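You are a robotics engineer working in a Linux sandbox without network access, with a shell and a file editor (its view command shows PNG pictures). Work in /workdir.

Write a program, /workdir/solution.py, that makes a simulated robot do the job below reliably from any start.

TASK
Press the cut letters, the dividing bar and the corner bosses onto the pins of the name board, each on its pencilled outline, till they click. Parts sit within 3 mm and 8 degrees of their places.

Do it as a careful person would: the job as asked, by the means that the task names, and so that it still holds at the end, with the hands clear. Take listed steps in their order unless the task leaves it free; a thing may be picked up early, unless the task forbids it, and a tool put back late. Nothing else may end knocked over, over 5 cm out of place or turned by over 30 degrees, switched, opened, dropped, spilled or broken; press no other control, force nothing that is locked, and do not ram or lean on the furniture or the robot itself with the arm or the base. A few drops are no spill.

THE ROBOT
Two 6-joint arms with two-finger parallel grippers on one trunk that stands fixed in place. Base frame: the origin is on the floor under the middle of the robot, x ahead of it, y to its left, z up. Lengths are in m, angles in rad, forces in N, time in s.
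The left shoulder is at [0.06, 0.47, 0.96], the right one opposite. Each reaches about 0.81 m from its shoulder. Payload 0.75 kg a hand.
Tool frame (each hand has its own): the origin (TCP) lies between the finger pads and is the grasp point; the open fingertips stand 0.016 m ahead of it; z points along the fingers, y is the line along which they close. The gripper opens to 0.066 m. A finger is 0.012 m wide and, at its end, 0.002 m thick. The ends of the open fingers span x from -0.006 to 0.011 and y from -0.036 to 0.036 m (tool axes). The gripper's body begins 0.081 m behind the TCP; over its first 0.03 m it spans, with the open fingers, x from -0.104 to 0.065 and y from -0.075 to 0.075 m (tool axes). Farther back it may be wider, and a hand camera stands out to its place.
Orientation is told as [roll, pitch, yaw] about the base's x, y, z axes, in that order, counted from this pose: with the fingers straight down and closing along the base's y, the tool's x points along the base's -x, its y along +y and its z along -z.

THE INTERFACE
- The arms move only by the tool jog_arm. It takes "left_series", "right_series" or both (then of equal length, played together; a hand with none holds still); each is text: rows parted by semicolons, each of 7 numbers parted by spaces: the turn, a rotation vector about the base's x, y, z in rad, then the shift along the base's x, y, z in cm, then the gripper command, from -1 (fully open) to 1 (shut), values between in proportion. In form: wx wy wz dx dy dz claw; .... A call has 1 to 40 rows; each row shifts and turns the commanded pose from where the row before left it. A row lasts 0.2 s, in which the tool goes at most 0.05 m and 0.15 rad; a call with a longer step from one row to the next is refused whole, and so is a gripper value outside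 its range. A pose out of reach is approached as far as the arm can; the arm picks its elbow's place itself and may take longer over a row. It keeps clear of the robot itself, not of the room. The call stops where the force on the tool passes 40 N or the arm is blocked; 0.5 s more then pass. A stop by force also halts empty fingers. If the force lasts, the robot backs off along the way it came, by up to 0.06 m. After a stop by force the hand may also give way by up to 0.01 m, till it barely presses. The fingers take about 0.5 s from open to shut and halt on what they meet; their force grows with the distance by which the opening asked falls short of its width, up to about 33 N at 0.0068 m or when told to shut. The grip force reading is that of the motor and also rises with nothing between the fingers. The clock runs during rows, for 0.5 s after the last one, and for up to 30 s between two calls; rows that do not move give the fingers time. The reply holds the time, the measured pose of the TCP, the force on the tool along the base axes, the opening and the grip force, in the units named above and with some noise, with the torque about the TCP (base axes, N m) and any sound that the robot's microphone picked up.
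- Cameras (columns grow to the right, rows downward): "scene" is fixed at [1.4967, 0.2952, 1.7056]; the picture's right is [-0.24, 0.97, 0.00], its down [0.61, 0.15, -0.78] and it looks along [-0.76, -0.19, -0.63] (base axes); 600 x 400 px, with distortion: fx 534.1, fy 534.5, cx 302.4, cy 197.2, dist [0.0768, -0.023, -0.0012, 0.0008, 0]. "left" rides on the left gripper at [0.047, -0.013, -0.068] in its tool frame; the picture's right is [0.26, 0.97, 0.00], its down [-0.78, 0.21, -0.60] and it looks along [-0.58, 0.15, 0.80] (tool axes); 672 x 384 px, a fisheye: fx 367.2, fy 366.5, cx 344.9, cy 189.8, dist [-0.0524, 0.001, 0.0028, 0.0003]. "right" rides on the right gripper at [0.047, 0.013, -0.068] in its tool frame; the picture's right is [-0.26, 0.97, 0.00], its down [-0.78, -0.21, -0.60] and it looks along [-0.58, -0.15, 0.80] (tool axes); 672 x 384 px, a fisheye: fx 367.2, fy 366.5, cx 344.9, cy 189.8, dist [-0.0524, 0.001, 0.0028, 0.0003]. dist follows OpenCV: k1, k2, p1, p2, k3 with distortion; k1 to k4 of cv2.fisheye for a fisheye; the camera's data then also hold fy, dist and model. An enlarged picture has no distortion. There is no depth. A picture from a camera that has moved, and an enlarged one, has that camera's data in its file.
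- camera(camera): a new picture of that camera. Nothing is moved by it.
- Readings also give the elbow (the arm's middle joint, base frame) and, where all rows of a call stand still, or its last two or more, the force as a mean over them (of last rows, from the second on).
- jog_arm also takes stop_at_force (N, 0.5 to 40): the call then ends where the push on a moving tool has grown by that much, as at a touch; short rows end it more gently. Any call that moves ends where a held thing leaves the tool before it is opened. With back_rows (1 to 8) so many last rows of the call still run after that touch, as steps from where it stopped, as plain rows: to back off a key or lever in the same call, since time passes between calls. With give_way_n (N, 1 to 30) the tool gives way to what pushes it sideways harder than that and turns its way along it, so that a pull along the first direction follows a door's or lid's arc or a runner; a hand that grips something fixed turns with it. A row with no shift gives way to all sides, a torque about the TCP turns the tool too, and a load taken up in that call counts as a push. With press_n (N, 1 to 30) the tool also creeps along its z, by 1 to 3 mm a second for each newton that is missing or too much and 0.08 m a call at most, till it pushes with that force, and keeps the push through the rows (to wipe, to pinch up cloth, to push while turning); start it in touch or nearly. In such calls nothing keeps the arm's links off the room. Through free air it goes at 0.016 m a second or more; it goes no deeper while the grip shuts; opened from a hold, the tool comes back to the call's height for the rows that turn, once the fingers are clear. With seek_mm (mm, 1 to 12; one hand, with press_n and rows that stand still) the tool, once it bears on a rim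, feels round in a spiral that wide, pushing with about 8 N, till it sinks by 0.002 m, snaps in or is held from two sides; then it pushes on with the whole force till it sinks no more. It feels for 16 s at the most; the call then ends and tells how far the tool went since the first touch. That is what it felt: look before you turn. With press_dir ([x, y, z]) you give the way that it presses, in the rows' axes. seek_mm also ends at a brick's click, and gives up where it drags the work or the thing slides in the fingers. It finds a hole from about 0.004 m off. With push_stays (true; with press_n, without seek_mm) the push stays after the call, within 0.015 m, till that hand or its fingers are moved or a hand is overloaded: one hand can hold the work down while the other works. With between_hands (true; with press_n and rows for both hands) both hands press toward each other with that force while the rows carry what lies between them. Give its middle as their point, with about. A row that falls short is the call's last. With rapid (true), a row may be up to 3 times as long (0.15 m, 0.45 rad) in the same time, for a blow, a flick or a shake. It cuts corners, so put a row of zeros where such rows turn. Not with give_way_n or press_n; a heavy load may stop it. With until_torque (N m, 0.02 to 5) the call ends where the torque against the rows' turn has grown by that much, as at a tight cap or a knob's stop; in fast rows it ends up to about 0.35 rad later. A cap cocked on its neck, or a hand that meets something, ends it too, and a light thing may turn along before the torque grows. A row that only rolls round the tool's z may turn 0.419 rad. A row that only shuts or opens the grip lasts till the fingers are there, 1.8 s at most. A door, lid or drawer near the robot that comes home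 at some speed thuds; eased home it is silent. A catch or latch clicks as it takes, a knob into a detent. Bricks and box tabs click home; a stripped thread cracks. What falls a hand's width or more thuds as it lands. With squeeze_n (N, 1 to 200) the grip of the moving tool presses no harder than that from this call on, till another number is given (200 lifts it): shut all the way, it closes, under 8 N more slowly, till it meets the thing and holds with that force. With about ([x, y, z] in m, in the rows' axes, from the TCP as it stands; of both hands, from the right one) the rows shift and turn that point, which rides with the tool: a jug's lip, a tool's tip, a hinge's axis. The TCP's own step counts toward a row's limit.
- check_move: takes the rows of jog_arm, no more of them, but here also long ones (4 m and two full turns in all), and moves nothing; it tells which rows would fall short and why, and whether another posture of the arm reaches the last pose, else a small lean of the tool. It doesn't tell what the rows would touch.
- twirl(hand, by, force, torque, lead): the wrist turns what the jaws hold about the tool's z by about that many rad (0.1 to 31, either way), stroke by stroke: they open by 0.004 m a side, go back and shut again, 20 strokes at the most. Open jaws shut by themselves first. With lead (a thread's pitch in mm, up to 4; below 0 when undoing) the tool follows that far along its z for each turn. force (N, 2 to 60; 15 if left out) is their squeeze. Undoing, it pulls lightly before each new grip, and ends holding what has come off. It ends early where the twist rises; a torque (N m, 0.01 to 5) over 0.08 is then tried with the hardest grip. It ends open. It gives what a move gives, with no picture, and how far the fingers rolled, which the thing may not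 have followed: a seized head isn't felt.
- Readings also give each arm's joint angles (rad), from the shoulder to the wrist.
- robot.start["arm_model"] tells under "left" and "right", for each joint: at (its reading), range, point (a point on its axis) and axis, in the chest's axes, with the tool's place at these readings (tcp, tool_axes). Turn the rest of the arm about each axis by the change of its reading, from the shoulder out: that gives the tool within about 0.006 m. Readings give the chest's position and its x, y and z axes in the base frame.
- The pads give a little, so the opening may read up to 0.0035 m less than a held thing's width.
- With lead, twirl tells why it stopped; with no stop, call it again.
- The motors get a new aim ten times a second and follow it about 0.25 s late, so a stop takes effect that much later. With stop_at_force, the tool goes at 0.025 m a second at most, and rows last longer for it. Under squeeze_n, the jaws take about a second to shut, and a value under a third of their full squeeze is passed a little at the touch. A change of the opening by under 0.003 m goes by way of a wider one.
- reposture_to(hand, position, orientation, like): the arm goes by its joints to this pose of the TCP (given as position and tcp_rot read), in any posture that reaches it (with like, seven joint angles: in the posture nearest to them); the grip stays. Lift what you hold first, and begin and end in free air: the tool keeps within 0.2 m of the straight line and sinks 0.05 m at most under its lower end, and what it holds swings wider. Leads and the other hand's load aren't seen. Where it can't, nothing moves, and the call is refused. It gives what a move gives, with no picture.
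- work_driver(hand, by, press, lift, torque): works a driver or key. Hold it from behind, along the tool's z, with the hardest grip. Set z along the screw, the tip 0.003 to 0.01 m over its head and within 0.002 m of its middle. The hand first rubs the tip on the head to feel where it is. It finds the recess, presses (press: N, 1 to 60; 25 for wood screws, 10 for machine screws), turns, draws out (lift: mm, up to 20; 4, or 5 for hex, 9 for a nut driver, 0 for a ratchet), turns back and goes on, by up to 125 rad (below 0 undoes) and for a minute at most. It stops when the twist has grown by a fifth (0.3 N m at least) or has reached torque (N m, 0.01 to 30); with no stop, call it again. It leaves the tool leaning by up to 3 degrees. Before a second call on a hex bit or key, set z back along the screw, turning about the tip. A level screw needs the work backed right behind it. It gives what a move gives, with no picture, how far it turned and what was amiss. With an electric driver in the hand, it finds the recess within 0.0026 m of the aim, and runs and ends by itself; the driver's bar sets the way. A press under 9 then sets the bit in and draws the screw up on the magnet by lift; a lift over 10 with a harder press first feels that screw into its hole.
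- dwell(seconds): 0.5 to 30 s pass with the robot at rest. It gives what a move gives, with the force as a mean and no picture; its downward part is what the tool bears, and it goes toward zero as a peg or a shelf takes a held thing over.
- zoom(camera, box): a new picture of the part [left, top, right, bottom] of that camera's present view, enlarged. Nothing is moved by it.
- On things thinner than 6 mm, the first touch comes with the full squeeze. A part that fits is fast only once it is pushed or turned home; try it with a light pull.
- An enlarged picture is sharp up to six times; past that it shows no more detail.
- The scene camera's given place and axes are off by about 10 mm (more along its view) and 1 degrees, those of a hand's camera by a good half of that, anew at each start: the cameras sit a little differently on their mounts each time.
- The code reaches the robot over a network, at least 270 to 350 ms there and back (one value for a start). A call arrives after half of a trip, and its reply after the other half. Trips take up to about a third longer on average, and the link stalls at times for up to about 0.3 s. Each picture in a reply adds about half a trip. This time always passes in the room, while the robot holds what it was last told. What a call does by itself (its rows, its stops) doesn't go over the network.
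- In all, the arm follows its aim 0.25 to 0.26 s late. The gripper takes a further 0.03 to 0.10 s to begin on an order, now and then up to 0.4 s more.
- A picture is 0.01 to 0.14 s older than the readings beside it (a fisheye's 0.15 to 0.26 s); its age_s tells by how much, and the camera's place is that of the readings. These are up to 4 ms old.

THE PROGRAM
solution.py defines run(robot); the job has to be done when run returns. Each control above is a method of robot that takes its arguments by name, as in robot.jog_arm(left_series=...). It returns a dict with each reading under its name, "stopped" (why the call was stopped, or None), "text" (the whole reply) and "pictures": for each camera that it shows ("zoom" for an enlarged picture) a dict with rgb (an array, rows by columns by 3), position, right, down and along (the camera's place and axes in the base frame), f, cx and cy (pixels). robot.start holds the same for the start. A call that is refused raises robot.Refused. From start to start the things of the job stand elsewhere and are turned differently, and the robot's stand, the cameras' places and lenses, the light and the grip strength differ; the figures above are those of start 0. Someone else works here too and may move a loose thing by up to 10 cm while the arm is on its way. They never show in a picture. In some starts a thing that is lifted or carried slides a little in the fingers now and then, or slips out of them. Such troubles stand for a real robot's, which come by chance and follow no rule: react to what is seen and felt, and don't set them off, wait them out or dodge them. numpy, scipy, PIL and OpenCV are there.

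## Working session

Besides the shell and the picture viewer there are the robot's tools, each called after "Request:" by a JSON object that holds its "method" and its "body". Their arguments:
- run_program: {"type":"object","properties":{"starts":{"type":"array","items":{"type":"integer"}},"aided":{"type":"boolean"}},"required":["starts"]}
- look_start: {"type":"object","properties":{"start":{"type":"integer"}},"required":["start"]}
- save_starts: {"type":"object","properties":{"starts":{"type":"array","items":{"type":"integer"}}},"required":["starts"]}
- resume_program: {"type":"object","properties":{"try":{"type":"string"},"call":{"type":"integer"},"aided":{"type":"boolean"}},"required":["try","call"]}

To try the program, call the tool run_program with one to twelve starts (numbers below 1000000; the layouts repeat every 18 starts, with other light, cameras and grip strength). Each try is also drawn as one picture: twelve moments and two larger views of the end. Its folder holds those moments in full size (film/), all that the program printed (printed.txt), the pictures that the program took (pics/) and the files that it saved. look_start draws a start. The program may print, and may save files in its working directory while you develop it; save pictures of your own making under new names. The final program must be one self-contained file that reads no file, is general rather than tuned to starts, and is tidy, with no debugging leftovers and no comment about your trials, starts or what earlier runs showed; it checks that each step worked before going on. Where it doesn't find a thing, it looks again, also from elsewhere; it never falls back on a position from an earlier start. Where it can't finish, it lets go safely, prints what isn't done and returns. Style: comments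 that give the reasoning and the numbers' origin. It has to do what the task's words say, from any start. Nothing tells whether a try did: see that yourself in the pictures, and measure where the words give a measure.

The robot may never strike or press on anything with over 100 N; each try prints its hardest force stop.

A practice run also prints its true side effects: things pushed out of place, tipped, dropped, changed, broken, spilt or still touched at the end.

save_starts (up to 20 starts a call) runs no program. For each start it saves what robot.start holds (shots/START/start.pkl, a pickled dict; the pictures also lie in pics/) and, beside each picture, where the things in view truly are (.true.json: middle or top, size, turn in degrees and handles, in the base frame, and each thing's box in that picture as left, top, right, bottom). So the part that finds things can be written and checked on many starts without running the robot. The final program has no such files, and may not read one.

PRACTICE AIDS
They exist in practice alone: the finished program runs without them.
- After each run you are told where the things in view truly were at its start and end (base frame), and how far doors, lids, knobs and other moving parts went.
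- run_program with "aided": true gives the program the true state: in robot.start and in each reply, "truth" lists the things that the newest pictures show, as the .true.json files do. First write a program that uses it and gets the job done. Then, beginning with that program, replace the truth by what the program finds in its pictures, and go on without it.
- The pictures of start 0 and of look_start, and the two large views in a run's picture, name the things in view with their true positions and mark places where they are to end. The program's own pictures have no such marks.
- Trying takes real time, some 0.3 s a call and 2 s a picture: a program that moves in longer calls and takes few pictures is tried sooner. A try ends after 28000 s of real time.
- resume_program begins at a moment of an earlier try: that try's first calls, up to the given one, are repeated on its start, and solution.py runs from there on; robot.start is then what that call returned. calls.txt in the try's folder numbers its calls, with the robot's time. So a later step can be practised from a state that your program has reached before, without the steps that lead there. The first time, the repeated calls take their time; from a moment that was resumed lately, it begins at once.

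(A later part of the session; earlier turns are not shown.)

```bash
cd /workdir; cat src/90_job.py; cat src/35_finding.py
```

```text
# ---------------------------------------------------------------------------------------------
# The job.
# ---------------------------------------------------------------------------------------------

class Job:
    MOST_TROUBLES = 6       # with one shape, before it is given up

    def __init__(self, robot):
        self.robot, self.survey = robot, Survey(camera_pose(robot.start['pictures']['scene']))
        self.bench = Bench(self.survey, [Arm(robot, name) for name in SENSE])
        self.hands = {arm: Hand(arm, self.bench) for arm in self.bench.arms}
        self.first_seen = None          # the board's pose at the outset, in the scene camera's frame
        self.clicked = set()            # the places at which a click was heard
        self.troubles = dict.fromkeys(SHAPES.values(), 0)

    def use(self, arm):
        """The hand of this arm, with the other one out of the way."""
        for other, hand in self.hands.items():
            if other is not arm:
                hand.park()
        return self.hands[arm]

    def missing(self):
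        """The shapes of parts that are neither seated nor known to lie anywhere."""
        shapes = [shape for index, (shape, _) in enumerate(PLACES) if index not in self.bench.seated]
        for part in self.bench.loose:
            shapes.remove(part.shape.upright)
        return shapes

    # ---- Finding the board and the parts

    def scene(self, whole_bench):
        """A sharp scene picture with the arms out of the way, and the board's pose in that camera."""
        for hand in self.hands.values():
            hand.park()
        for _ in range(3):
            plain = self.robot.camera(camera='scene')['pictures']['scene']
            guesses = board_guesses(straighten(plain, plain['f'], *field_of(plain))[0], self.survey.scene_camera)[:2]
            if whole_bench:
                guesses.insert(0, self.survey.board())
                spots = grid_points(20 * MM, self.survey.table()).reshape(-1, 3)
                reach = np.min([np.linalg.norm(spots - shoulder, axis=1) for shoulder in SHOULDER.values()], 0)
                spots = spots[(reach < 0.81) & (spots[:, 0] > 0.22)]
            elif guesses:
                spots = np.vstack([carry(guess, BOARD_EDGES[::20, :3] * 1.1) for guess in guesses])
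            else:
                continue
            picture = sharp_scene(self.robot, plain, spots)
            seen = find_board(picture, self.survey.scene_camera, guesses, list(self.bench.seated.values()))
            if seen is not None:
                return picture, seen
        raise Trouble('the scene camera shows no board')

    def prepare(self):
        for arm in self.hands:
            arm.take_up_again()     # the first command isn't quite the pose that is read
            arm.travel(arm.parked, arm.told[2, 3] - 30 * MM)
        self.measure_all()

    def measure_all(self):
        """Find the board, and bring both arms and the scene camera into agreement about it."""
        for _ in range(3):
            _, before = self.scene(False)
            board = self.survey.scene_camera @ before
            self.survey.forget()
            self.survey.state[Survey.BOARD] = *board[:3, 3], yaw_of(board)
            self.survey.loosen_board(15 * MM, 1.5 * DEG, 12 * MM)
            try:
                for arm in self.hands:
                    self.use(arm).calibrate()
                picture, seen = self.scene(True)
                if np.linalg.norm(change_between(before, seen)[3:5]) < 3 * MM:
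                    self.survey.scene_camera = self.survey.board() @ inverse(seen)
                    self.first_seen = seen if self.first_seen is None else self.first_seen
                    return self.take_stock(picture, seen)
            except Trouble as trouble:
                print(f'Looking for the board again: {trouble}.')
        raise Trouble('the board could not be measured')

    def take_stock(self, picture, seen):
        """Find all parts that aren't seated, and what else stands about."""
        bench, board = self.bench, self.survey.scene_camera @ seen
        change = inverse(self.survey.board()) @ board
        if np.linalg.norm(change[:2, 3]) > 5 * MM or abs(yaw_of(change)) > 1.5 * DEG:
            self.survey.move_board(board, 4 * MM, DEG)
        if np.linalg.norm(change[:2, 3]) > 25 * MM:     # someone has moved it, so it belongs there now
            self.first_seen = self.first_seen @ change
        board = self.survey.board()
        bench.loose = []
        bench.loose = find_parts(picture, self.survey.scene_camera, board, self.missing(), bench.seated_parts())
        self.look_around()
        parts = bench.loose + bench.seated_parts()
        paint(bench.table_top, [hull_of(np.vstack([board_outline(board)] + [part.outlines()[0] for part in parts]))], 1)
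        bench.clutter = map_clutter(picture, self.survey.scene_camera, board, parts, bench.table_top)

    def look_around(self):
        """Look for missing parts with the hands' cameras, from high over the bench.

        The hands stay between the shoulders' lines, since furniture may stand at the table's ends.
        """
        for arm, bearing, radius in itertools.product(self.hands, (0.05, 0.7), (0.42, 0.58)):
            if all(self.troubles[shape] >= self.MOST_TROUBLES for shape in self.missing()):
                return
            hand, heading = self.use(arm), SENSE[arm.name] * bearing
            spot = SHOULDER[arm.name][:2] + radius * np.array([np.cos(heading), np.sin(heading)])
            pose = frame(leaning(heading - SENSE[arm.name] * 0.5, 30 * DEG), (*spot, self.survey.table() + 0.17))
            arm.set_opening(FULL_OPENING)
            with contextlib.suppress(Trouble):
                hand.travel(hand.joints_for(pose))
                self.bench.loose += find_parts(hand.look(True), self.survey.camera(arm), self.survey.board(),
                                               self.missing(), self.bench.loose + self.bench.seated_parts())

    # ---- One part

    @contextlib.contextmanager
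    def listening(self, hand, place):
        """A click that comes meanwhile is that of this place."""
        clicks = hand.arm.clicks
        try:
            yield
        finally:
            if hand.arm.clicks > clicks:
                self.clicked.add(place)
                hand.part = None        # it is fast now and must not be lifted again

    def place_under(self, part):
        """The free place that a part lies at or close to, and that place's pose on the board; else None."""
        for place, turn in itertools.product(self.bench.free_places(part.shape), part.shape.turns):
            home = PLACES[place][1] @ level(0, 0, 0, turn)
            if misfit(part.shape, self.survey.board() @ home, part.pose)[0] < 6 * MM:
                return place, home
        return None

    def confirm(self, hand, part, place, home):
        """Tell whether a part that lies at this place is on its pins, and if so see it pressed home."""
        beside, heights = hand.inspect(part, home)
        if place not in self.clicked:
            if beside > 2 * MM or heights.max() > ENGAGED + MM:
                return False
            with self.listening(hand, place):
                hand.push_on(part)
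            beside, heights = hand.inspect(part, home)
        # A click may have gone unheard: after the full push, one that lies flat on the board counts too.
        if beside > 3 * MM or heights.mean() > (3.5 if place in self.clicked else 1) * MM:
            raise Trouble(f'the {part.shape.name} lies {beside / MM:.1f} mm beside its pins and '
                          f'{heights.mean() / MM:.1f} mm high')
        self.bench.loose = [other for other in self.bench.loose if other is not part]
        self.bench.seated[place] = Part(part.shape, home)
        self.troubles[part.shape] = 0
        return True

    def seat(self, hand, part, place, home):
        """Thread the held part onto its pins and press it home."""
        hand.carry_to(self.survey.board() @ home, 24 * MM)
        clicks = hand.arm.clicks
        with self.listening(hand, place):
            for _ in range(2):
                if hand.thread_on(home) or hand.arm.clicks > clicks:
                    break
                hand.rise(14 * MM)
            else:
                raise Trouble(f'the {part.shape.name} did not go onto its pins')
            if hand.arm.clicks == clicks:
                hand.press(carry(hand.tool(), PINCH), MOST_PRESS)
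            if hand.arm.clicks > clicks and part.shape is not BOSS:
                self.draw_nearer(hand, place)
            hand.release()
        part.pose = self.survey.board() @ home
        if not self.confirm(hand, part, place, home):
            raise Trouble(f'the {part.shape.name} is not on its pins')

    def draw_nearer(self, hand, done):
        """Where far places are barely in reach, slide the board by the part that has just clicked."""
        start, board = hand.tool(), self.survey.board()
        places = [place for index, place in enumerate(PLACES) if index not in (done, *self.bench.seated)]
        slid = (board - self.survey.scene_camera @ self.first_seen)[:3, 3] * (1, 1, 0)
        shift = self.bench.best_slide(places, slid, start[:3, 3])
        if shift is not None:
            hand.arm.glide(hand.joints_for(shifted(start, shift - MM * UP)), 3 * MM)
            self.survey.move_board(shifted(board, (hand.tool() - start)[:3, 3]), 3 * MM, 2 * DEG)

    def carry_out(self, leg):
        hand = self.use(leg.arm)
        if not hand.approach(leg):
            return
        if leg.width == 0:
            hand.drag(leg)
            raise Trouble(f'the {leg.part.shape.name} could not be pinched and was drawn closer')
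        under = self.place_under(leg.part)
        if under and self.confirm(hand, leg.part, *under):
            return
        hand.take(leg)
        if leg.place is not None:
            self.seat(hand, leg.part, leg.place, leg.goal)
            return
        goal = self.survey.board() @ leg.goal
        hand.carry_to(goal, 24 * MM)
        on_board = over_board(self.survey.board(), goal[:3, 3])
        if leg.part.shape is TOPPLED:       # the next look will tell how it has come to rest
            hand.lay_down(goal)
            leg.part.shape = BOSS
            leg.part.pose = level(*goal[:2, 3], self.survey.table() + on_board * BOARD_THICKNESS)
        elif on_board:
            hand.lay_down(hand.measure(leg.goal))
        else:
            hand.see_held(hand.look())
            hand.lay_down(goal)

    def attempt(self, leg):
        """Carry out one leg and tell whether that worked; if not, leave the hand empty and clear."""
        try:
            self.carry_out(leg)
            return True
        except Trouble as trouble:
            print(f'Trying again: {trouble}.')
            self.troubles[leg.part.shape.upright] += 1
            self.bench.failed.append(leg)
            self.hands[leg.arm].put_back(leg.start)
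            return False

    # ---- All parts

    def doubt_popped(self):
        """After a pop that no click has made up for, the parts around it count as loose again."""
        bench = self.bench
        pops = [arm.pops.pop() for arm in self.hands for _ in range(len(arm.pops))]
        if sum(arm.clicks for arm in self.hands) < len(bench.seated):
            for place, part in zip(list(bench.seated), bench.seated_parts()):
                corners = carry(part.pose, part.shape.outline[:, :3])
                if any(np.linalg.norm(corners - pop, axis=1).min() < 60 * MM for pop in pops):
                    del bench.seated[place]
                    self.clicked.discard(place)
                    bench.loose.append(part)

    def finish(self, kinds):
        """Seat all parts of these kinds. After any trouble, things are found anew and planned anew."""
        setbacks = 0
        for _ in range(80):
            self.doubt_popped()
            shapes = [shape for shape, count in self.troubles.items()
                      if shape.kind in kinds and count < self.MOST_TROUBLES and self.bench.free_places(shape)]
            if not shapes:
                return
            parts = [part for part in self.bench.loose if part.shape.upright in shapes]
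            leg = self.bench.next_leg(parts) if parts else None
            if leg is None or leg.cost > NO_GOOD:
                print('Looking again: a part is missing or out of reach.')
                for shape in shapes:
                    self.troubles[shape] += 2
            elif self.attempt(leg):
                setbacks = 0
                continue
            setbacks += 1
            if setbacks % 3 == 0:       # so many in a row suggest that an arm is measured wrongly
                self.measure_all()
            else:
                self.take_stock(*self.scene(True))

    def report(self):
        left = [shape.name for index, (shape, _) in enumerate(PLACES) if index not in self.bench.seated]
        print(f'Not pressed on: {", ".join(left)}.' if left else 'All 13 parts are pressed on.')


def run(robot):
    job = Job(robot)
    try:
        job.prepare()
        for kinds in ({RED}, {RED, BLUE}, {RED, BLUE, BRASS}):      # letters, bar, bosses, as the task names them
            job.finish(kinds)
    except (Trouble, robot.Refused) as trouble:
        print(f'Giving up: {trouble}.')
    for hand in job.hands.values():
        try:
            if hand.part:
                hand.release()
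            hand.park()
        except (Trouble, robot.Refused) as trouble:
            print(f'The {hand.arm.name} arm is not parked: {trouble}.')
    job.report()
# ---------------------------------------------------------------------------------------------
# Finding things whose place isn't known yet.
# ---------------------------------------------------------------------------------------------

TILE = np.array([0.165, 0.11])      # half a window of the scene camera, in focal lengths
TILE_F = 1750                       # the focal length (pixels) that such a window comes with


def straighten(data, f, low, high):
    """The window low..high (in focal lengths) of a scene picture, as a pinhole view."""
    lens = np.array([[data['f'], 0, data['cx']], [0, data.get('fy', data['f']), data['cy']], [0, 0, 1]])
    view = np.array([[f, 0, -low[0] * f], [0, f, -low[1] * f], [0, 0, 1]])
    columns, rows = cv2.initUndistortRectifyMap(lens, np.array(data.get('dist', [0.0] * 5)), None, view,
                                                tuple(np.int32((high - low) * f)), cv2.CV_32FC1)
    height, width = data['rgb'].shape[:2]
    margin = np.minimum(np.minimum(columns, width - 1 - columns), np.minimum(rows, height - 1 - rows))
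    rgb = cv2.remap(data['rgb'], columns, rows, cv2.INTER_LINEAR)
    picture = Picture({**data, 'rgb': rgb, 'f': f, 'cx': view[0, 2], 'cy': view[1, 2]})
    picture.blind = np.uint8(margin < 1)
    return picture, margin


def field_of(data):
    centre = np.array([data['cx'], data['cy']])
    return -centre / data['f'], (data['rgb'].shape[1::-1] - centre) / data['f']


def stitch(plain, tiles, low, high):
    """One sharp picture from enlarged ones; each is exposed anew, so it is matched to the plain one."""
    picture, _ = straighten(plain, TILE_F, low, high)
    total, weights = 0.01 * picture.rgb, np.full(picture.blind.shape + (1,), 0.01, np.float32)
    for tile in tiles:
        part, margin = straighten(tile, TILE_F, low, high)
        fair = (margin > 1) & (picture.blind == 0) & (np.maximum(part.rgb, picture.rgb).max(-1) < 235)
        if fair.sum() > 100:
            weight = np.float32(ramp(margin, 1, 25))[..., None]
            total += weight * part.rgb * (picture.rgb[fair].mean(0) / part.rgb[fair].mean(0))
            weights += weight
    picture.rgb = total / weights
    return picture


def sharp_scene(robot, plain, spots):
    """A sharp picture of that part of the scene camera's view which shows these points."""
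    rays = carry(inverse(camera_pose(plain)), spots)
    rays = np.clip(rays[:, :2] / rays[:, 2:], *field_of(plain))
    low, high = rays.min(0), rays.max(0)
    middles = []
    for start, end, half in zip(low, high, TILE):
        count = int(np.ceil((end - start) / (1.85 * half) + 1e-6))
        middles.append(np.interp(np.arange(count) + 0.5, (0, count), (start, end)))
    tiles = [enlarge(robot, 'scene', middle, TILE[0])['pictures']['zoom']
             for middle in itertools.product(*middles)
             if (np.abs(rays - middle) < 0.93 * TILE).all(1).any()]
    return stitch(plain, tiles, low - 0.01, high + 0.01)


def onto_plane(picture, camera, pixels, height):
    rays = np.c_[(pixels - picture.centre) / picture.f, np.ones(len(pixels))] @ camera[:3, :3].T
    return camera[:3, 3] + rays * (height - camera[2, 3]) / np.minimum(rays[:, 2:], -1e-3)


def board_guesses(picture, camera):
    """Poses of pale oblongs with the board's proportions, the likeliest first.

    Thrown onto any level plane, the board keeps its proportions; its length then gives its height.
    """
    rgb, guesses = cv2.GaussianBlur(picture.rgb, (0, 0), 0.8), []
    for pale, bright in itertools.product((0.55, 0.65, 0.75), (100, 140)):
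        mask = cv2.morphologyEx(np.uint8((paleness(rgb) > pale) & (rgb.mean(-1) > bright)),
                                cv2.MORPH_OPEN, np.ones((3, 3), np.uint8))
        for contour in cv2.findContours(mask, cv2.RETR_EXTERNAL, cv2.CHAIN_APPROX_SIMPLE)[0]:
            if cv2.contourArea(contour) < (0.08 * picture.f) ** 2:
                continue
            hull = onto_plane(picture, camera, cv2.convexHull(contour)[:, 0], camera[2, 3] - 1)
            middle, (a, b), angle = cv2.minAreaRect(np.float32(hull[:, :2]))
            length, width = max(a, b), min(a, b)
            flaw = (1 - cv2.contourArea(np.float32(hull[:, :2])) / (a * b)
                    + abs(width / length - BOARD_HALF[1] / BOARD_HALF[0]))
            centre = camera[:3, 3] + np.r_[middle - camera[:2, 3], -1] * 2 * BOARD_HALF[0] / length
            reach = min(np.linalg.norm(centre - shoulder) for shoulder in SHOULDER.values())
            if flaw < 0.2 and reach < 0.9 and centre[0] > 0.2:
                guesses.append((flaw, level(*centre, (angle + 90 * (b > a)) * DEG)))
    return [pose for _, pose in sorted(guesses, key=lambda guess: guess[0])]


def find_board(picture, camera, guesses, seated=()):
    """The board's pose in the camera's frame, or None. The pencil lines tell its two ends apart."""
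    fits = [fit(picture, board_model(seated), inverse(camera) @ guess @ level(0, 0, 0, turn),
                spread([1.5 * DEG, 1.5 * DEG, 2 * DEG], 30 * MM), (8, 4, 2, 1, 0.5))
            for guess in guesses for turn in (0, np.pi)]
    best = max(fits, key=lambda result: result.found, default=None)
    return best.pose if best and best.share > 0.55 else None


class TopView:
    """A picture thrown onto a level plane of the bench; rows run along x and columns along y."""
    CELL = 1.5 * MM

    def __init__(self, picture, camera, height):
        self.points = grid_points(self.CELL, height)
        seen = carry(inverse(camera), self.points)
        pixels = picture.project(seen)
        self.valid = picture.holds(pixels) & (seen[..., 2] > 0.02)
        self.rgb = np.nan_to_num(picture.colours(pixels))

    def blur(self, values, size):
        return cv2.GaussianBlur(np.float32(values), (0, 0), size / self.CELL)

    def features(self, kind):
        """Where parts of this colour may lie, the direction of the edges there, and the colour.

        Glare can turn a top face white, so whiter patches count too where they are as thin as a part.
        """
        hue = redness(self.rgb) if kind == RED else blueness(self.rgb) + 0.1
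        white = ndimage.grey_closing(self.rgb.min(-1), 3)
        glare = ramp(white / (ndimage.grey_opening(white, int(20 * MM / self.CELL)) + 10), 1.1, 1.6)
        coloured = np.maximum(ramp(hue, 0.12, 0.25), 0.8 * glare * (white > 70)) * self.valid
        solid = ndimage.binary_opening(coloured > 0.5)
        near = ndimage.binary_dilation(solid, iterations=int(14 * MM / self.CELL))
        along_x, along_y = (ndimage.gaussian_filter(self.rgb, (0.7, 0.7, 0), order=order)
                            for order in ((1, 0, 0), (0, 1, 0)))
        energy = (along_x ** 2 + along_y ** 2).sum(-1) + (0.05 * self.rgb.mean(-1) + 3) ** 2
        edge = near * ndimage.binary_erosion(self.valid, iterations=2) / energy
        patches = [box for box in ndimage.find_objects(ndimage.label(near)[0])
                   if solid[box].sum() * self.CELL ** 2 > (8 * MM) ** 2]
        return patches, self.blur(np.dstack([(along_x ** 2 - along_y ** 2).sum(-1) * edge,
                                             2 * (along_x * along_y).sum(-1) * edge,
                                             coloured - 0.5 * self.valid]), MM)

    def peaks(self, scores, turns, count):
        """Rows of x, y, yaw and score at the highest local maxima."""
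        top = (scores == ndimage.maximum_filter(scores, int(14 * MM / self.CELL))) & (scores > 0)
        rows = np.c_[self.points[top][:, :2], turns[top], scores[top]]
        return rows[np.argsort(-rows[:, 3])[:count]]


def stencil(shape, turn):
    """Weights for the three features of a top view, for a part turned like this."""
    reach = int(shape.radius / TopView.CELL) + 2
    weights = np.zeros((2 * reach + 1, 2 * reach + 1, 3), np.float32)
    outline = moved(of_kind(shape.outline, shape.kind), level(0, 0, 0, turn))
    doubled = 2 * np.arctan2(outline[:, 4], outline[:, 3])
    row, column = np.int32(np.round(outline[:, :2] / TopView.CELL) + reach).T
    np.add.at(weights, (row, column), -np.c_[np.cos(doubled), np.sin(doubled), 0 * doubled] / len(row))
    grid = (np.moveaxis(np.indices(weights.shape[:2]), 0, -1) - reach) * TopView.CELL
    inside = shape.distance(grid @ about(2, turn)[:2, :2]) < 0
    weights[..., 2] = 0.5 * inside / inside.sum()
    return weights


def outline_guesses(view, patches, features, shape, count):
    """Likely places of a flat part; a clear match scores about 1."""
    turns = np.arange(0, 2 * np.pi / len(shape.turns), 3.5 * MM / shape.radius)
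    stencils = [stencil(shape, turn) for turn in turns]
    reach = len(stencils[0]) // 2
    features = np.pad(features, ((reach, reach), (reach, reach), (0, 0)))
    best, best_turn = np.zeros(view.valid.shape), np.zeros(view.valid.shape)
    for rows, columns in patches:
        patch = features[rows.start:rows.stop + 2 * reach, columns.start:columns.stop + 2 * reach]
        scores = np.array([cv2.matchTemplate(patch, one, cv2.TM_CCORR) for one in stencils])
        best[rows, columns], best_turn[rows, columns] = scores.max(0), turns[scores.argmax(0)]
    return view.peaks(best, best_turn, count)


def boss_guesses(view, count):
    """Spots of a boss's size that are brassier than all around them; a clear one scores about 1."""
    brass = np.where(view.valid, brassiness(view.rgb) - 0.5 * np.maximum(redness(view.rgb), 0), 0)
    middle, fine = view.blur(brass, 4 * MM), view.blur(brass, 2.5 * MM)
    around = np.sort([np.roll(fine, np.int32(shift / view.CELL), (0, 1))
                      for shift in ellipse(22 * MM, 22 * MM, 12)], axis=0)
    return view.peaks(3 * (middle - around[-3]) * view.valid, 0 * middle, count)


def overlap(part, other):
    """Whether two parts would stand in each other."""
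    points = carry(inverse(other.pose) @ part.pose, part.shape.outline[:, :3])
    return (np.linalg.norm(part.pose[:2, 3] - other.pose[:2, 3]) < 15 * MM
            or (other.shape.distance(points) < -MM).mean() > 0.05)


def find_parts(picture, camera, board, wanted, known):
    """Parts of the wanted shapes, besides the known ones. The best matches get their places first."""
    for part in known:
        picture.cover(carry(inverse(camera) @ part.pose, part.shape.corners))
    table, eye = board[2, 3] - BOARD_THICKNESS, camera[:3, 3]
    tops = TopView(picture, camera, table + PART_HEIGHT)
    features = {kind: tops.features(kind) for kind in {shape.kind for shape in wanted} - {BRASS}}
    candidates = []
    for shape in dict.fromkeys(wanted):
        count = wanted.count(shape) + 5
        if shape is BOSS:
            guesses = boss_guesses(TopView(picture, camera, table + 4 * MM), count)
        else:
            guesses = outline_guesses(tops, *features[shape.kind], shape, count)
        for x, y, yaw, score in guesses:
            # One that lies on the board is higher up the line of sight; a letter may rest on pins.
            foot = np.array([x, y, table])
            raised = foot + (eye - foot) * (BOARD_THICKNESS + 3 * MM * (shape is not BOSS)) / (eye[2] - table)
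            on_board = over_board(board, raised)
            result = fit(picture, shape.model, inverse(camera) @ level(*(raised if on_board else foot), yaw),
                         lying_spread(shape, on_board, 20 * DEG),
                         (5, 3, 2, 1, 0.6, 0.6) if shape is BOSS else (2, 1, 0.6, 0.6))
            candidates.append((score + result.share, Part(shape, camera @ result.pose)))
    found, wanted = [], list(wanted)
    for score, part in sorted(candidates, key=lambda candidate: -candidate[0]):
        if score > 1.1 and part.shape in wanted and not any(overlap(part, other)
                                                            for other in found + known):
            found.append(part)
            wanted.remove(part.shape)
    return found


def part_spread(shape, turn, shift):
    """Like spread; but pictures hardly show a boss's turn or the bar's roll, so these are kept."""
    shown = {BOSS: (0, 0, 0), TOPPLED: (0, 0, 1), BAR: (0, 1, 1)}.get(shape, 1)
    return spread(np.where(shown, turn, 0.15 * DEG), shift)


def lying_spread(shape, on_board, turn):
    """How far a part may lie from a guess. On the board it may have come to rest on pins."""
    tilt, height = (6 * DEG, 5 * MM) if on_board else (1.5 * DEG, MM)
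    return part_spread(shape, [tilt, tilt, turn], [8 * MM, 8 * MM, 0.5 * MM if shape.kind == BRASS else height])
```

```bash
cd /workdir; cat src/10_frames.py src/20_shapes.py.in | cut -c1-160
```

```text
import contextlib
import itertools

import cv2
import numpy as np
from scipy import ndimage
from scipy.spatial.transform import Rotation

MM = 1e-3
DEG = np.pi / 180
UP = np.array([0.0, 0.0, 1.0])


# ---------------------------------------------------------------------------------------------
# Frames. A pose is a 4 x 4 matrix; a small change of one is [turn (3), shift (3)] in its own axes.
# ---------------------------------------------------------------------------------------------

def frame(rotation=np.eye(3), position=(0, 0, 0)):
    rotation, position = np.asarray(rotation), np.asarray(position)
    pose = np.zeros(np.broadcast_shapes(rotation.shape[:-2], position.shape[:-1]) + (4, 4))
    pose[..., :3, :3], pose[..., :3, 3], pose[..., 3, 3] = rotation, position, 1
    return pose


def about(axis, angle):
    """Rotation about axis 0, 1 or 2; the angle may be an array."""
    i, j = (axis + 1) % 3, (axis + 2) % 3
    rotation = np.zeros(np.shape(angle) + (3, 3))
    rotation[..., axis, axis] = 1
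    rotation[..., i, i] = rotation[..., j, j] = np.cos(angle)
    rotation[..., j, i], rotation[..., i, j] = np.sin(angle), -np.sin(angle)
    return rotation


def level(x, y, z=0.0, yaw=0.0):
    return frame(about(2, yaw), (x, y, z))


def shifted(pose, shift):
    """The pose moved along the axes of the frame that it is given in."""
    return frame(pose[..., :3, :3], pose[..., :3, 3] + shift)


def inverse(pose):
    back = np.swapaxes(pose[..., :3, :3], -1, -2)
    return frame(back, -(back @ pose[..., :3, 3:])[..., 0])


def carry(pose, points):
    return np.asarray(points) @ pose[:3, :3].T + pose[:3, 3]


def carry_all(poses, points):
    """The same points under each of many poses."""
    return points @ np.swapaxes(poses[..., :3, :3], -1, -2) + poses[..., None, :3, 3]


def turn_of(rotation):
    return Rotation.from_matrix(rotation).as_rotvec()


def turned(vector):
    return Rotation.from_rotvec(vector).as_matrix()


def yaw_of(pose):
    return np.arctan2(pose[..., 1, 0], pose[..., 0, 0])


def tilt_of(pose):
    return np.arccos(np.clip(pose[2, 2], -1, 1))


def nudge(change):
    return frame(turned(change[:3]), change[3:])


def change_between(a, b):
    step = inverse(a) @ b
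    return np.r_[turn_of(step[:3, :3]), step[:3, 3]]


def adjoint(pose):
    """Carries a small change of the child frame over into the parent's axes."""
    rotation = pose[:3, :3]
    return np.block([[rotation, np.zeros((3, 3))],
                     [np.cross(pose[:3, 3], rotation.T).T, rotation]])


def spread(turn, shift):
    """Covariance of a pose from its standard deviations (one number or three of each)."""
    return np.diag(np.r_[np.broadcast_to(turn, 3), np.broadcast_to(shift, 3)] ** 2.0)


def unit(vectors):
    return vectors / (np.linalg.norm(vectors, axis=-1, keepdims=True) + 1e-12)


def ramp(value, low, high):
    return np.clip((value - low) / (high - low), 0, 1)


def wrap(angle):
    return (angle + np.pi) % (2 * np.pi) - np.pi


# ---------------------------------------------------------------------------------------------
# The drawing of the name board and its parts, measured from enlarged pictures of the pencilled
# outlines and pins, scaled by the board's 320 x 190 mm. The board's frame lies in the middle of its
# top face, x along the writing; a part's frame lies in the middle of its underside.
# ---------------------------------------------------------------------------------------------

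BOARD_HALF = np.array([160, 95]) * MM
BOARD_THICKNESS = 12 * MM
PART_HEIGHT = 12 * MM
PIN_HEIGHT, PIN_RADIUS = 9.5 * MM, 1.5 * MM

# Pin holes in mm; outlines in tenths of a mm, the outer one anticlockwise, inner ones clockwise.
@LETTERS@
# Which shape belongs where on the board (mm).
LAYOUT = [('aa', -81.4, 39.1), ('na', -17.3, 47.0), ('o', 34.5, 36.6), ('da', 85.9, 47.0),
          ('ni', -101.0, -47.5), ('la', -41.1, -54.9), ('ya', 38.3, -47.1), ('o', 109.3, -57.4),
          ('bar', 0, 0),
          ('boss', -146, 80), ('boss', 146, 80), ('boss', -146, -80), ('boss', 146, -80)]

# Kinds of edge, by what lies on their two sides.
PENCIL, BOARD_RIM, RED, BLUE, BRASS, FINGER, CREASE = range(7)


def ellipse(a, b, count=72):
    angles = np.arange(count) * 2 * np.pi / count
    return np.c_[a * np.cos(angles), b * np.sin(angles)]


def hull_of(points):
    return points[cv2.convexHull(np.float32(points[:, :2]), returnPoints=False)[:, 0]]


def trace(loops, spacing=MM):
    """Evenly spaced points on closed loops, and the tangents there, at height zero."""
    rows = []
    for loop in loops:
        loop = np.vstack([loop, loop[:1]])
        length = np.r_[0, np.cumsum(np.linalg.norm(np.diff(loop, axis=0), axis=1))]
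        at = np.linspace(0, length[-1], max(8, round(length[-1] / spacing)), endpoint=False)
        here, ahead, behind = (
            np.column_stack([np.interp((at + d) % length[-1], length, loop[:, 0]),
                             np.interp((at + d) % length[-1], length, loop[:, 1]), 0 * at])
            for d in (0, spacing / 3, -spacing / 3))
        rows.append(np.c_[here, unit(ahead - behind)])
    return np.vstack(rows)


def of_kind(rows, kind, height=0.0):
    return np.c_[rows[:, :2], rows[:, 2] + height, rows[:, 3:6], np.full(len(rows), kind)]


def silhouette(corners, eye, kind):
    """The outline of the convex body with these corners, as seen from the eye."""
    ahead = unit(corners.mean(0) - eye)
    side = unit(np.cross(ahead, (0.6, 0.8, 0.01)))
    rays = (corners - eye) @ np.column_stack([side, np.cross(ahead, side), ahead])
    hull = corners[cv2.convexHull(np.float32(rays[:, :2] / rays[:, 2:] * 1e3), clockwise=True,
                                  returnPoints=False)[:, 0]]
    sides = np.roll(hull, -1, 0) - hull
    across = sides - np.outer(sides @ ahead, ahead)
    length = np.r_[0, np.cumsum(np.linalg.norm(across, axis=1) + 1e-9)]
    at = np.arange(0.3 * MM, length[-1], 0.7 * MM)
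    index = np.searchsorted(length, at) - 1
    share = (at - length[index]) / np.diff(length)[index]
    return of_kind(np.c_[hull[index] + sides[index] * share[:, None], unit(sides[index])], kind)


class Shape:
    """A flat part with upright walls. `turns` are the turns that leave it as it is."""
    CELL = 0.25 * MM
    height = PART_HEIGHT

    def __init__(self, name, loops, holes, kind, turns=(0.0,)):
        self.name, self.loops, self.kind, self.turns = name, loops, kind, turns
        self.upright = self
        self.holes = np.c_[np.array(holes) * MM, np.zeros(len(holes))]
        self.outline = trace(loops)
        self.hole_rims = trace([hole[:2] + ellipse(1.7 * MM, -1.7 * MM) for hole in self.holes])
        self.corners = np.vstack([self.outline[:, :3], self.outline[:, :3] + self.height * UP])
        self.radius = np.linalg.norm(loops[0], axis=1).max()
        self.lever = max(np.linalg.norm(self.holes, axis=1).max(), 3 * MM)
        self.half = np.abs(loops[0]).max(0) + 25 * MM
        solid = np.zeros(np.int32(2 * self.half / self.CELL)[::-1], np.uint8)
        cv2.fillPoly(solid, [np.int32((loop + self.half) / self.CELL * 16) for loop in loops],
                     1, shift=4)
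        self.distances = (ndimage.distance_transform_edt(1 - solid)
                          - ndimage.distance_transform_edt(solid)) * self.CELL
        inner = self.outline[::4, :3] + np.cross(UP, self.outline[::4, 3:]) * 5 * MM
        self.underside = np.vstack([self.outline[::4, :3], inner[self.distance(inner) < 0][::2]])

    def distance(self, points):
        """Distance from the outline in plan, below zero inside; about 25 mm at the most."""
        cell = np.int32((points[..., :2] + self.half) / self.CELL + 0.5)
        rows, columns = self.distances.shape
        return self.distances[np.clip(cell[..., 1], 0, rows - 1),
                              np.clip(cell[..., 0], 0, columns - 1)]

    def hides(self, points, eye, margin=0.7 * MM):
        """Which of the points lie behind the part, seen from the eye (all in the part's frame)."""
        hidden = np.zeros(len(points), bool)
        for height in np.linspace(0, self.height, 7):
            share = (height - points[:, 2]) / (eye[2] - points[:, 2])
            crossing = points + (eye - points) * share[:, None]
            hidden |= (share > 1e-3) & (self.distance(crossing) < margin)
        return hidden

    def edges(self, eye):
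        """Walls that face the eye end at their foot and show a crease on top; others end on top.

        Within 15 degrees of edge-on, a glossy wall only mirrors the ground, so it doesn't count.
        """
        points, tangents = self.outline[:, :3], self.outline[:, 3:]
        facing = (np.cross(tangents, UP) * unit(eye - points)).sum(1) > np.sin(15 * DEG)
        wall = self.outline[facing]
        return np.vstack([of_kind(self.outline[~facing], self.kind, self.height),
                          of_kind(wall[~self.hides(wall[:, :3], eye, -0.3 * MM)], self.kind),
                          of_kind(np.vstack([wall, self.hole_rims]), CREASE, self.height)])

    def model(self, pose):
        return self.edges(inverse(pose)[:3, 3])


class Boss(Shape):
    """A brass cylinder with a domed top and a blind hole below."""
    height = 17 * MM
    # Radius and height of rings on it. It is 19 mm across, but its colour ends a little inside.
    PROFILE = np.array([(9.25, 0), (9.25, 10), (8.9, 12.1), (7.8, 13.9), (6.1, 15.4), (3.6, 16.5),
                        (0.5, 17)]) * MM

    def __init__(self):
        super().__init__('boss', [ellipse(9.5 * MM, 9.5 * MM)], [(0, 0)], BRASS,
                         np.arange(0, 360, 5) * DEG)
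        self.corners = np.vstack([np.c_[ellipse(r, r, 48), np.full(48, z)]
                                  for r, z in self.PROFILE])

    def edges(self, eye):
        """Seen from above, its wall only mirrors the ground and the dome makes the outline."""
        from_above = unit(eye)[2] > np.cos(22 * DEG)
        return silhouette(self.corners[48:] if from_above else self.corners, eye, BRASS)


class Toppled(Shape):
    """A boss that has fallen on its side, with its hole towards +x."""
    height = 19 * MM
    BOSS_POSE = frame(about(1, -np.pi / 2), np.array([6.5, 0, 9.5]) * MM)

    def __init__(self, boss):
        corners = carry(self.BOSS_POSE, boss.corners)
        super().__init__('toppled boss', [hull_of(corners)[:, :2]], [(0, 0)], BRASS)
        self.corners, self.upright = corners, boss

    def edges(self, eye):
        return silhouette(self.corners, eye, BRASS)


def make_shapes():
    shapes = {}
    for name, letter in LETTERS.items():
        loops = [np.array([pair.split(',') for pair in loop.split()], float) * 0.1 * MM
                 for loop in letter['loops']]
        shapes[name] = Shape(name, loops, letter['holes'], RED)
    ring = [ellipse(18.55 * MM, 16.45 * MM), ellipse(7.9 * MM, -7 * MM)]
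    shapes['o'] = Shape('o', ring, [(-13.26, 0), (13.26, 0)], RED, (0.0, np.pi))
    corner = ellipse(5 * MM, 5 * MM, 32)        # the bar is 190 x 12 mm with rounded corners
    bar = np.vstack([corner[np.arange(8 * k, 8 * k + 9) % 32] + np.array([x, y]) * MM
                     for k, (x, y) in enumerate([(90, 1), (-90, 1), (-90, -1), (90, -1)])])
    shapes['bar'] = Shape('bar', [bar], [(-80, 0), (80, 0)], BLUE, (0.0, np.pi))
    shapes['boss'] = Boss()
    return shapes


SHAPES = make_shapes()
BAR, BOSS, TOPPLED = SHAPES['bar'], SHAPES['boss'], Toppled(SHAPES['boss'])
PLACES = [(SHAPES[name], level(x * MM, y * MM)) for name, x, y in LAYOUT]
PINS = np.vstack([carry(home, shape.holes) for shape, home in PLACES])
BOARD_CORNERS = BOARD_HALF * [(-1, -1), (1, -1), (1, 1), (-1, 1)]


def moved(edges, pose):
    return np.c_[carry(pose, edges[:, :3]), edges[:, 3:6] @ pose[:3, :3].T, edges[:, 6]]


BOARD_EDGES = np.vstack([of_kind(trace([BOARD_CORNERS], 1.5 * MM), BOARD_RIM)]
                        + [moved(of_kind(shape.outline, PENCIL), home) for shape, home in PLACES])


class Part:
    """A piece of some shape at a pose: in the room, or on the board where it is seated."""

    def __init__(self, shape, pose):
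        self.shape, self.pose = shape, pose

    def outlines(self):
        return [carry(self.pose, np.c_[loop, np.zeros(len(loop))]) for loop in self.shape.loops]


def over_board(board, point):
    return (np.abs(carry(inverse(board), point)[:2]) < BOARD_HALF).all()


def board_model(seated, in_front=()):
    """The board's edges with parts seated on it; parts in front (camera's frame) hide some."""
    def model(pose):
        eye = inverse(pose)[:3, 3]
        edges = [BOARD_EDGES] + [moved(part.shape.model(pose @ part.pose), part.pose) for part in seated]
        owner = np.repeat(np.arange(-1, len(seated)), [len(rows) for rows in edges])
        edges = np.vstack(edges)
        keep = np.ones(len(edges), bool)
        for index, part in enumerate([*seated, *in_front]):
            back = inverse(part.pose) @ (np.eye(4) if index < len(seated) else pose)
            keep &= (owner == index) | ~part.shape.hides(carry(back, edges[:, :3]), carry(back, eye))
        return edges[keep]
    return model
```

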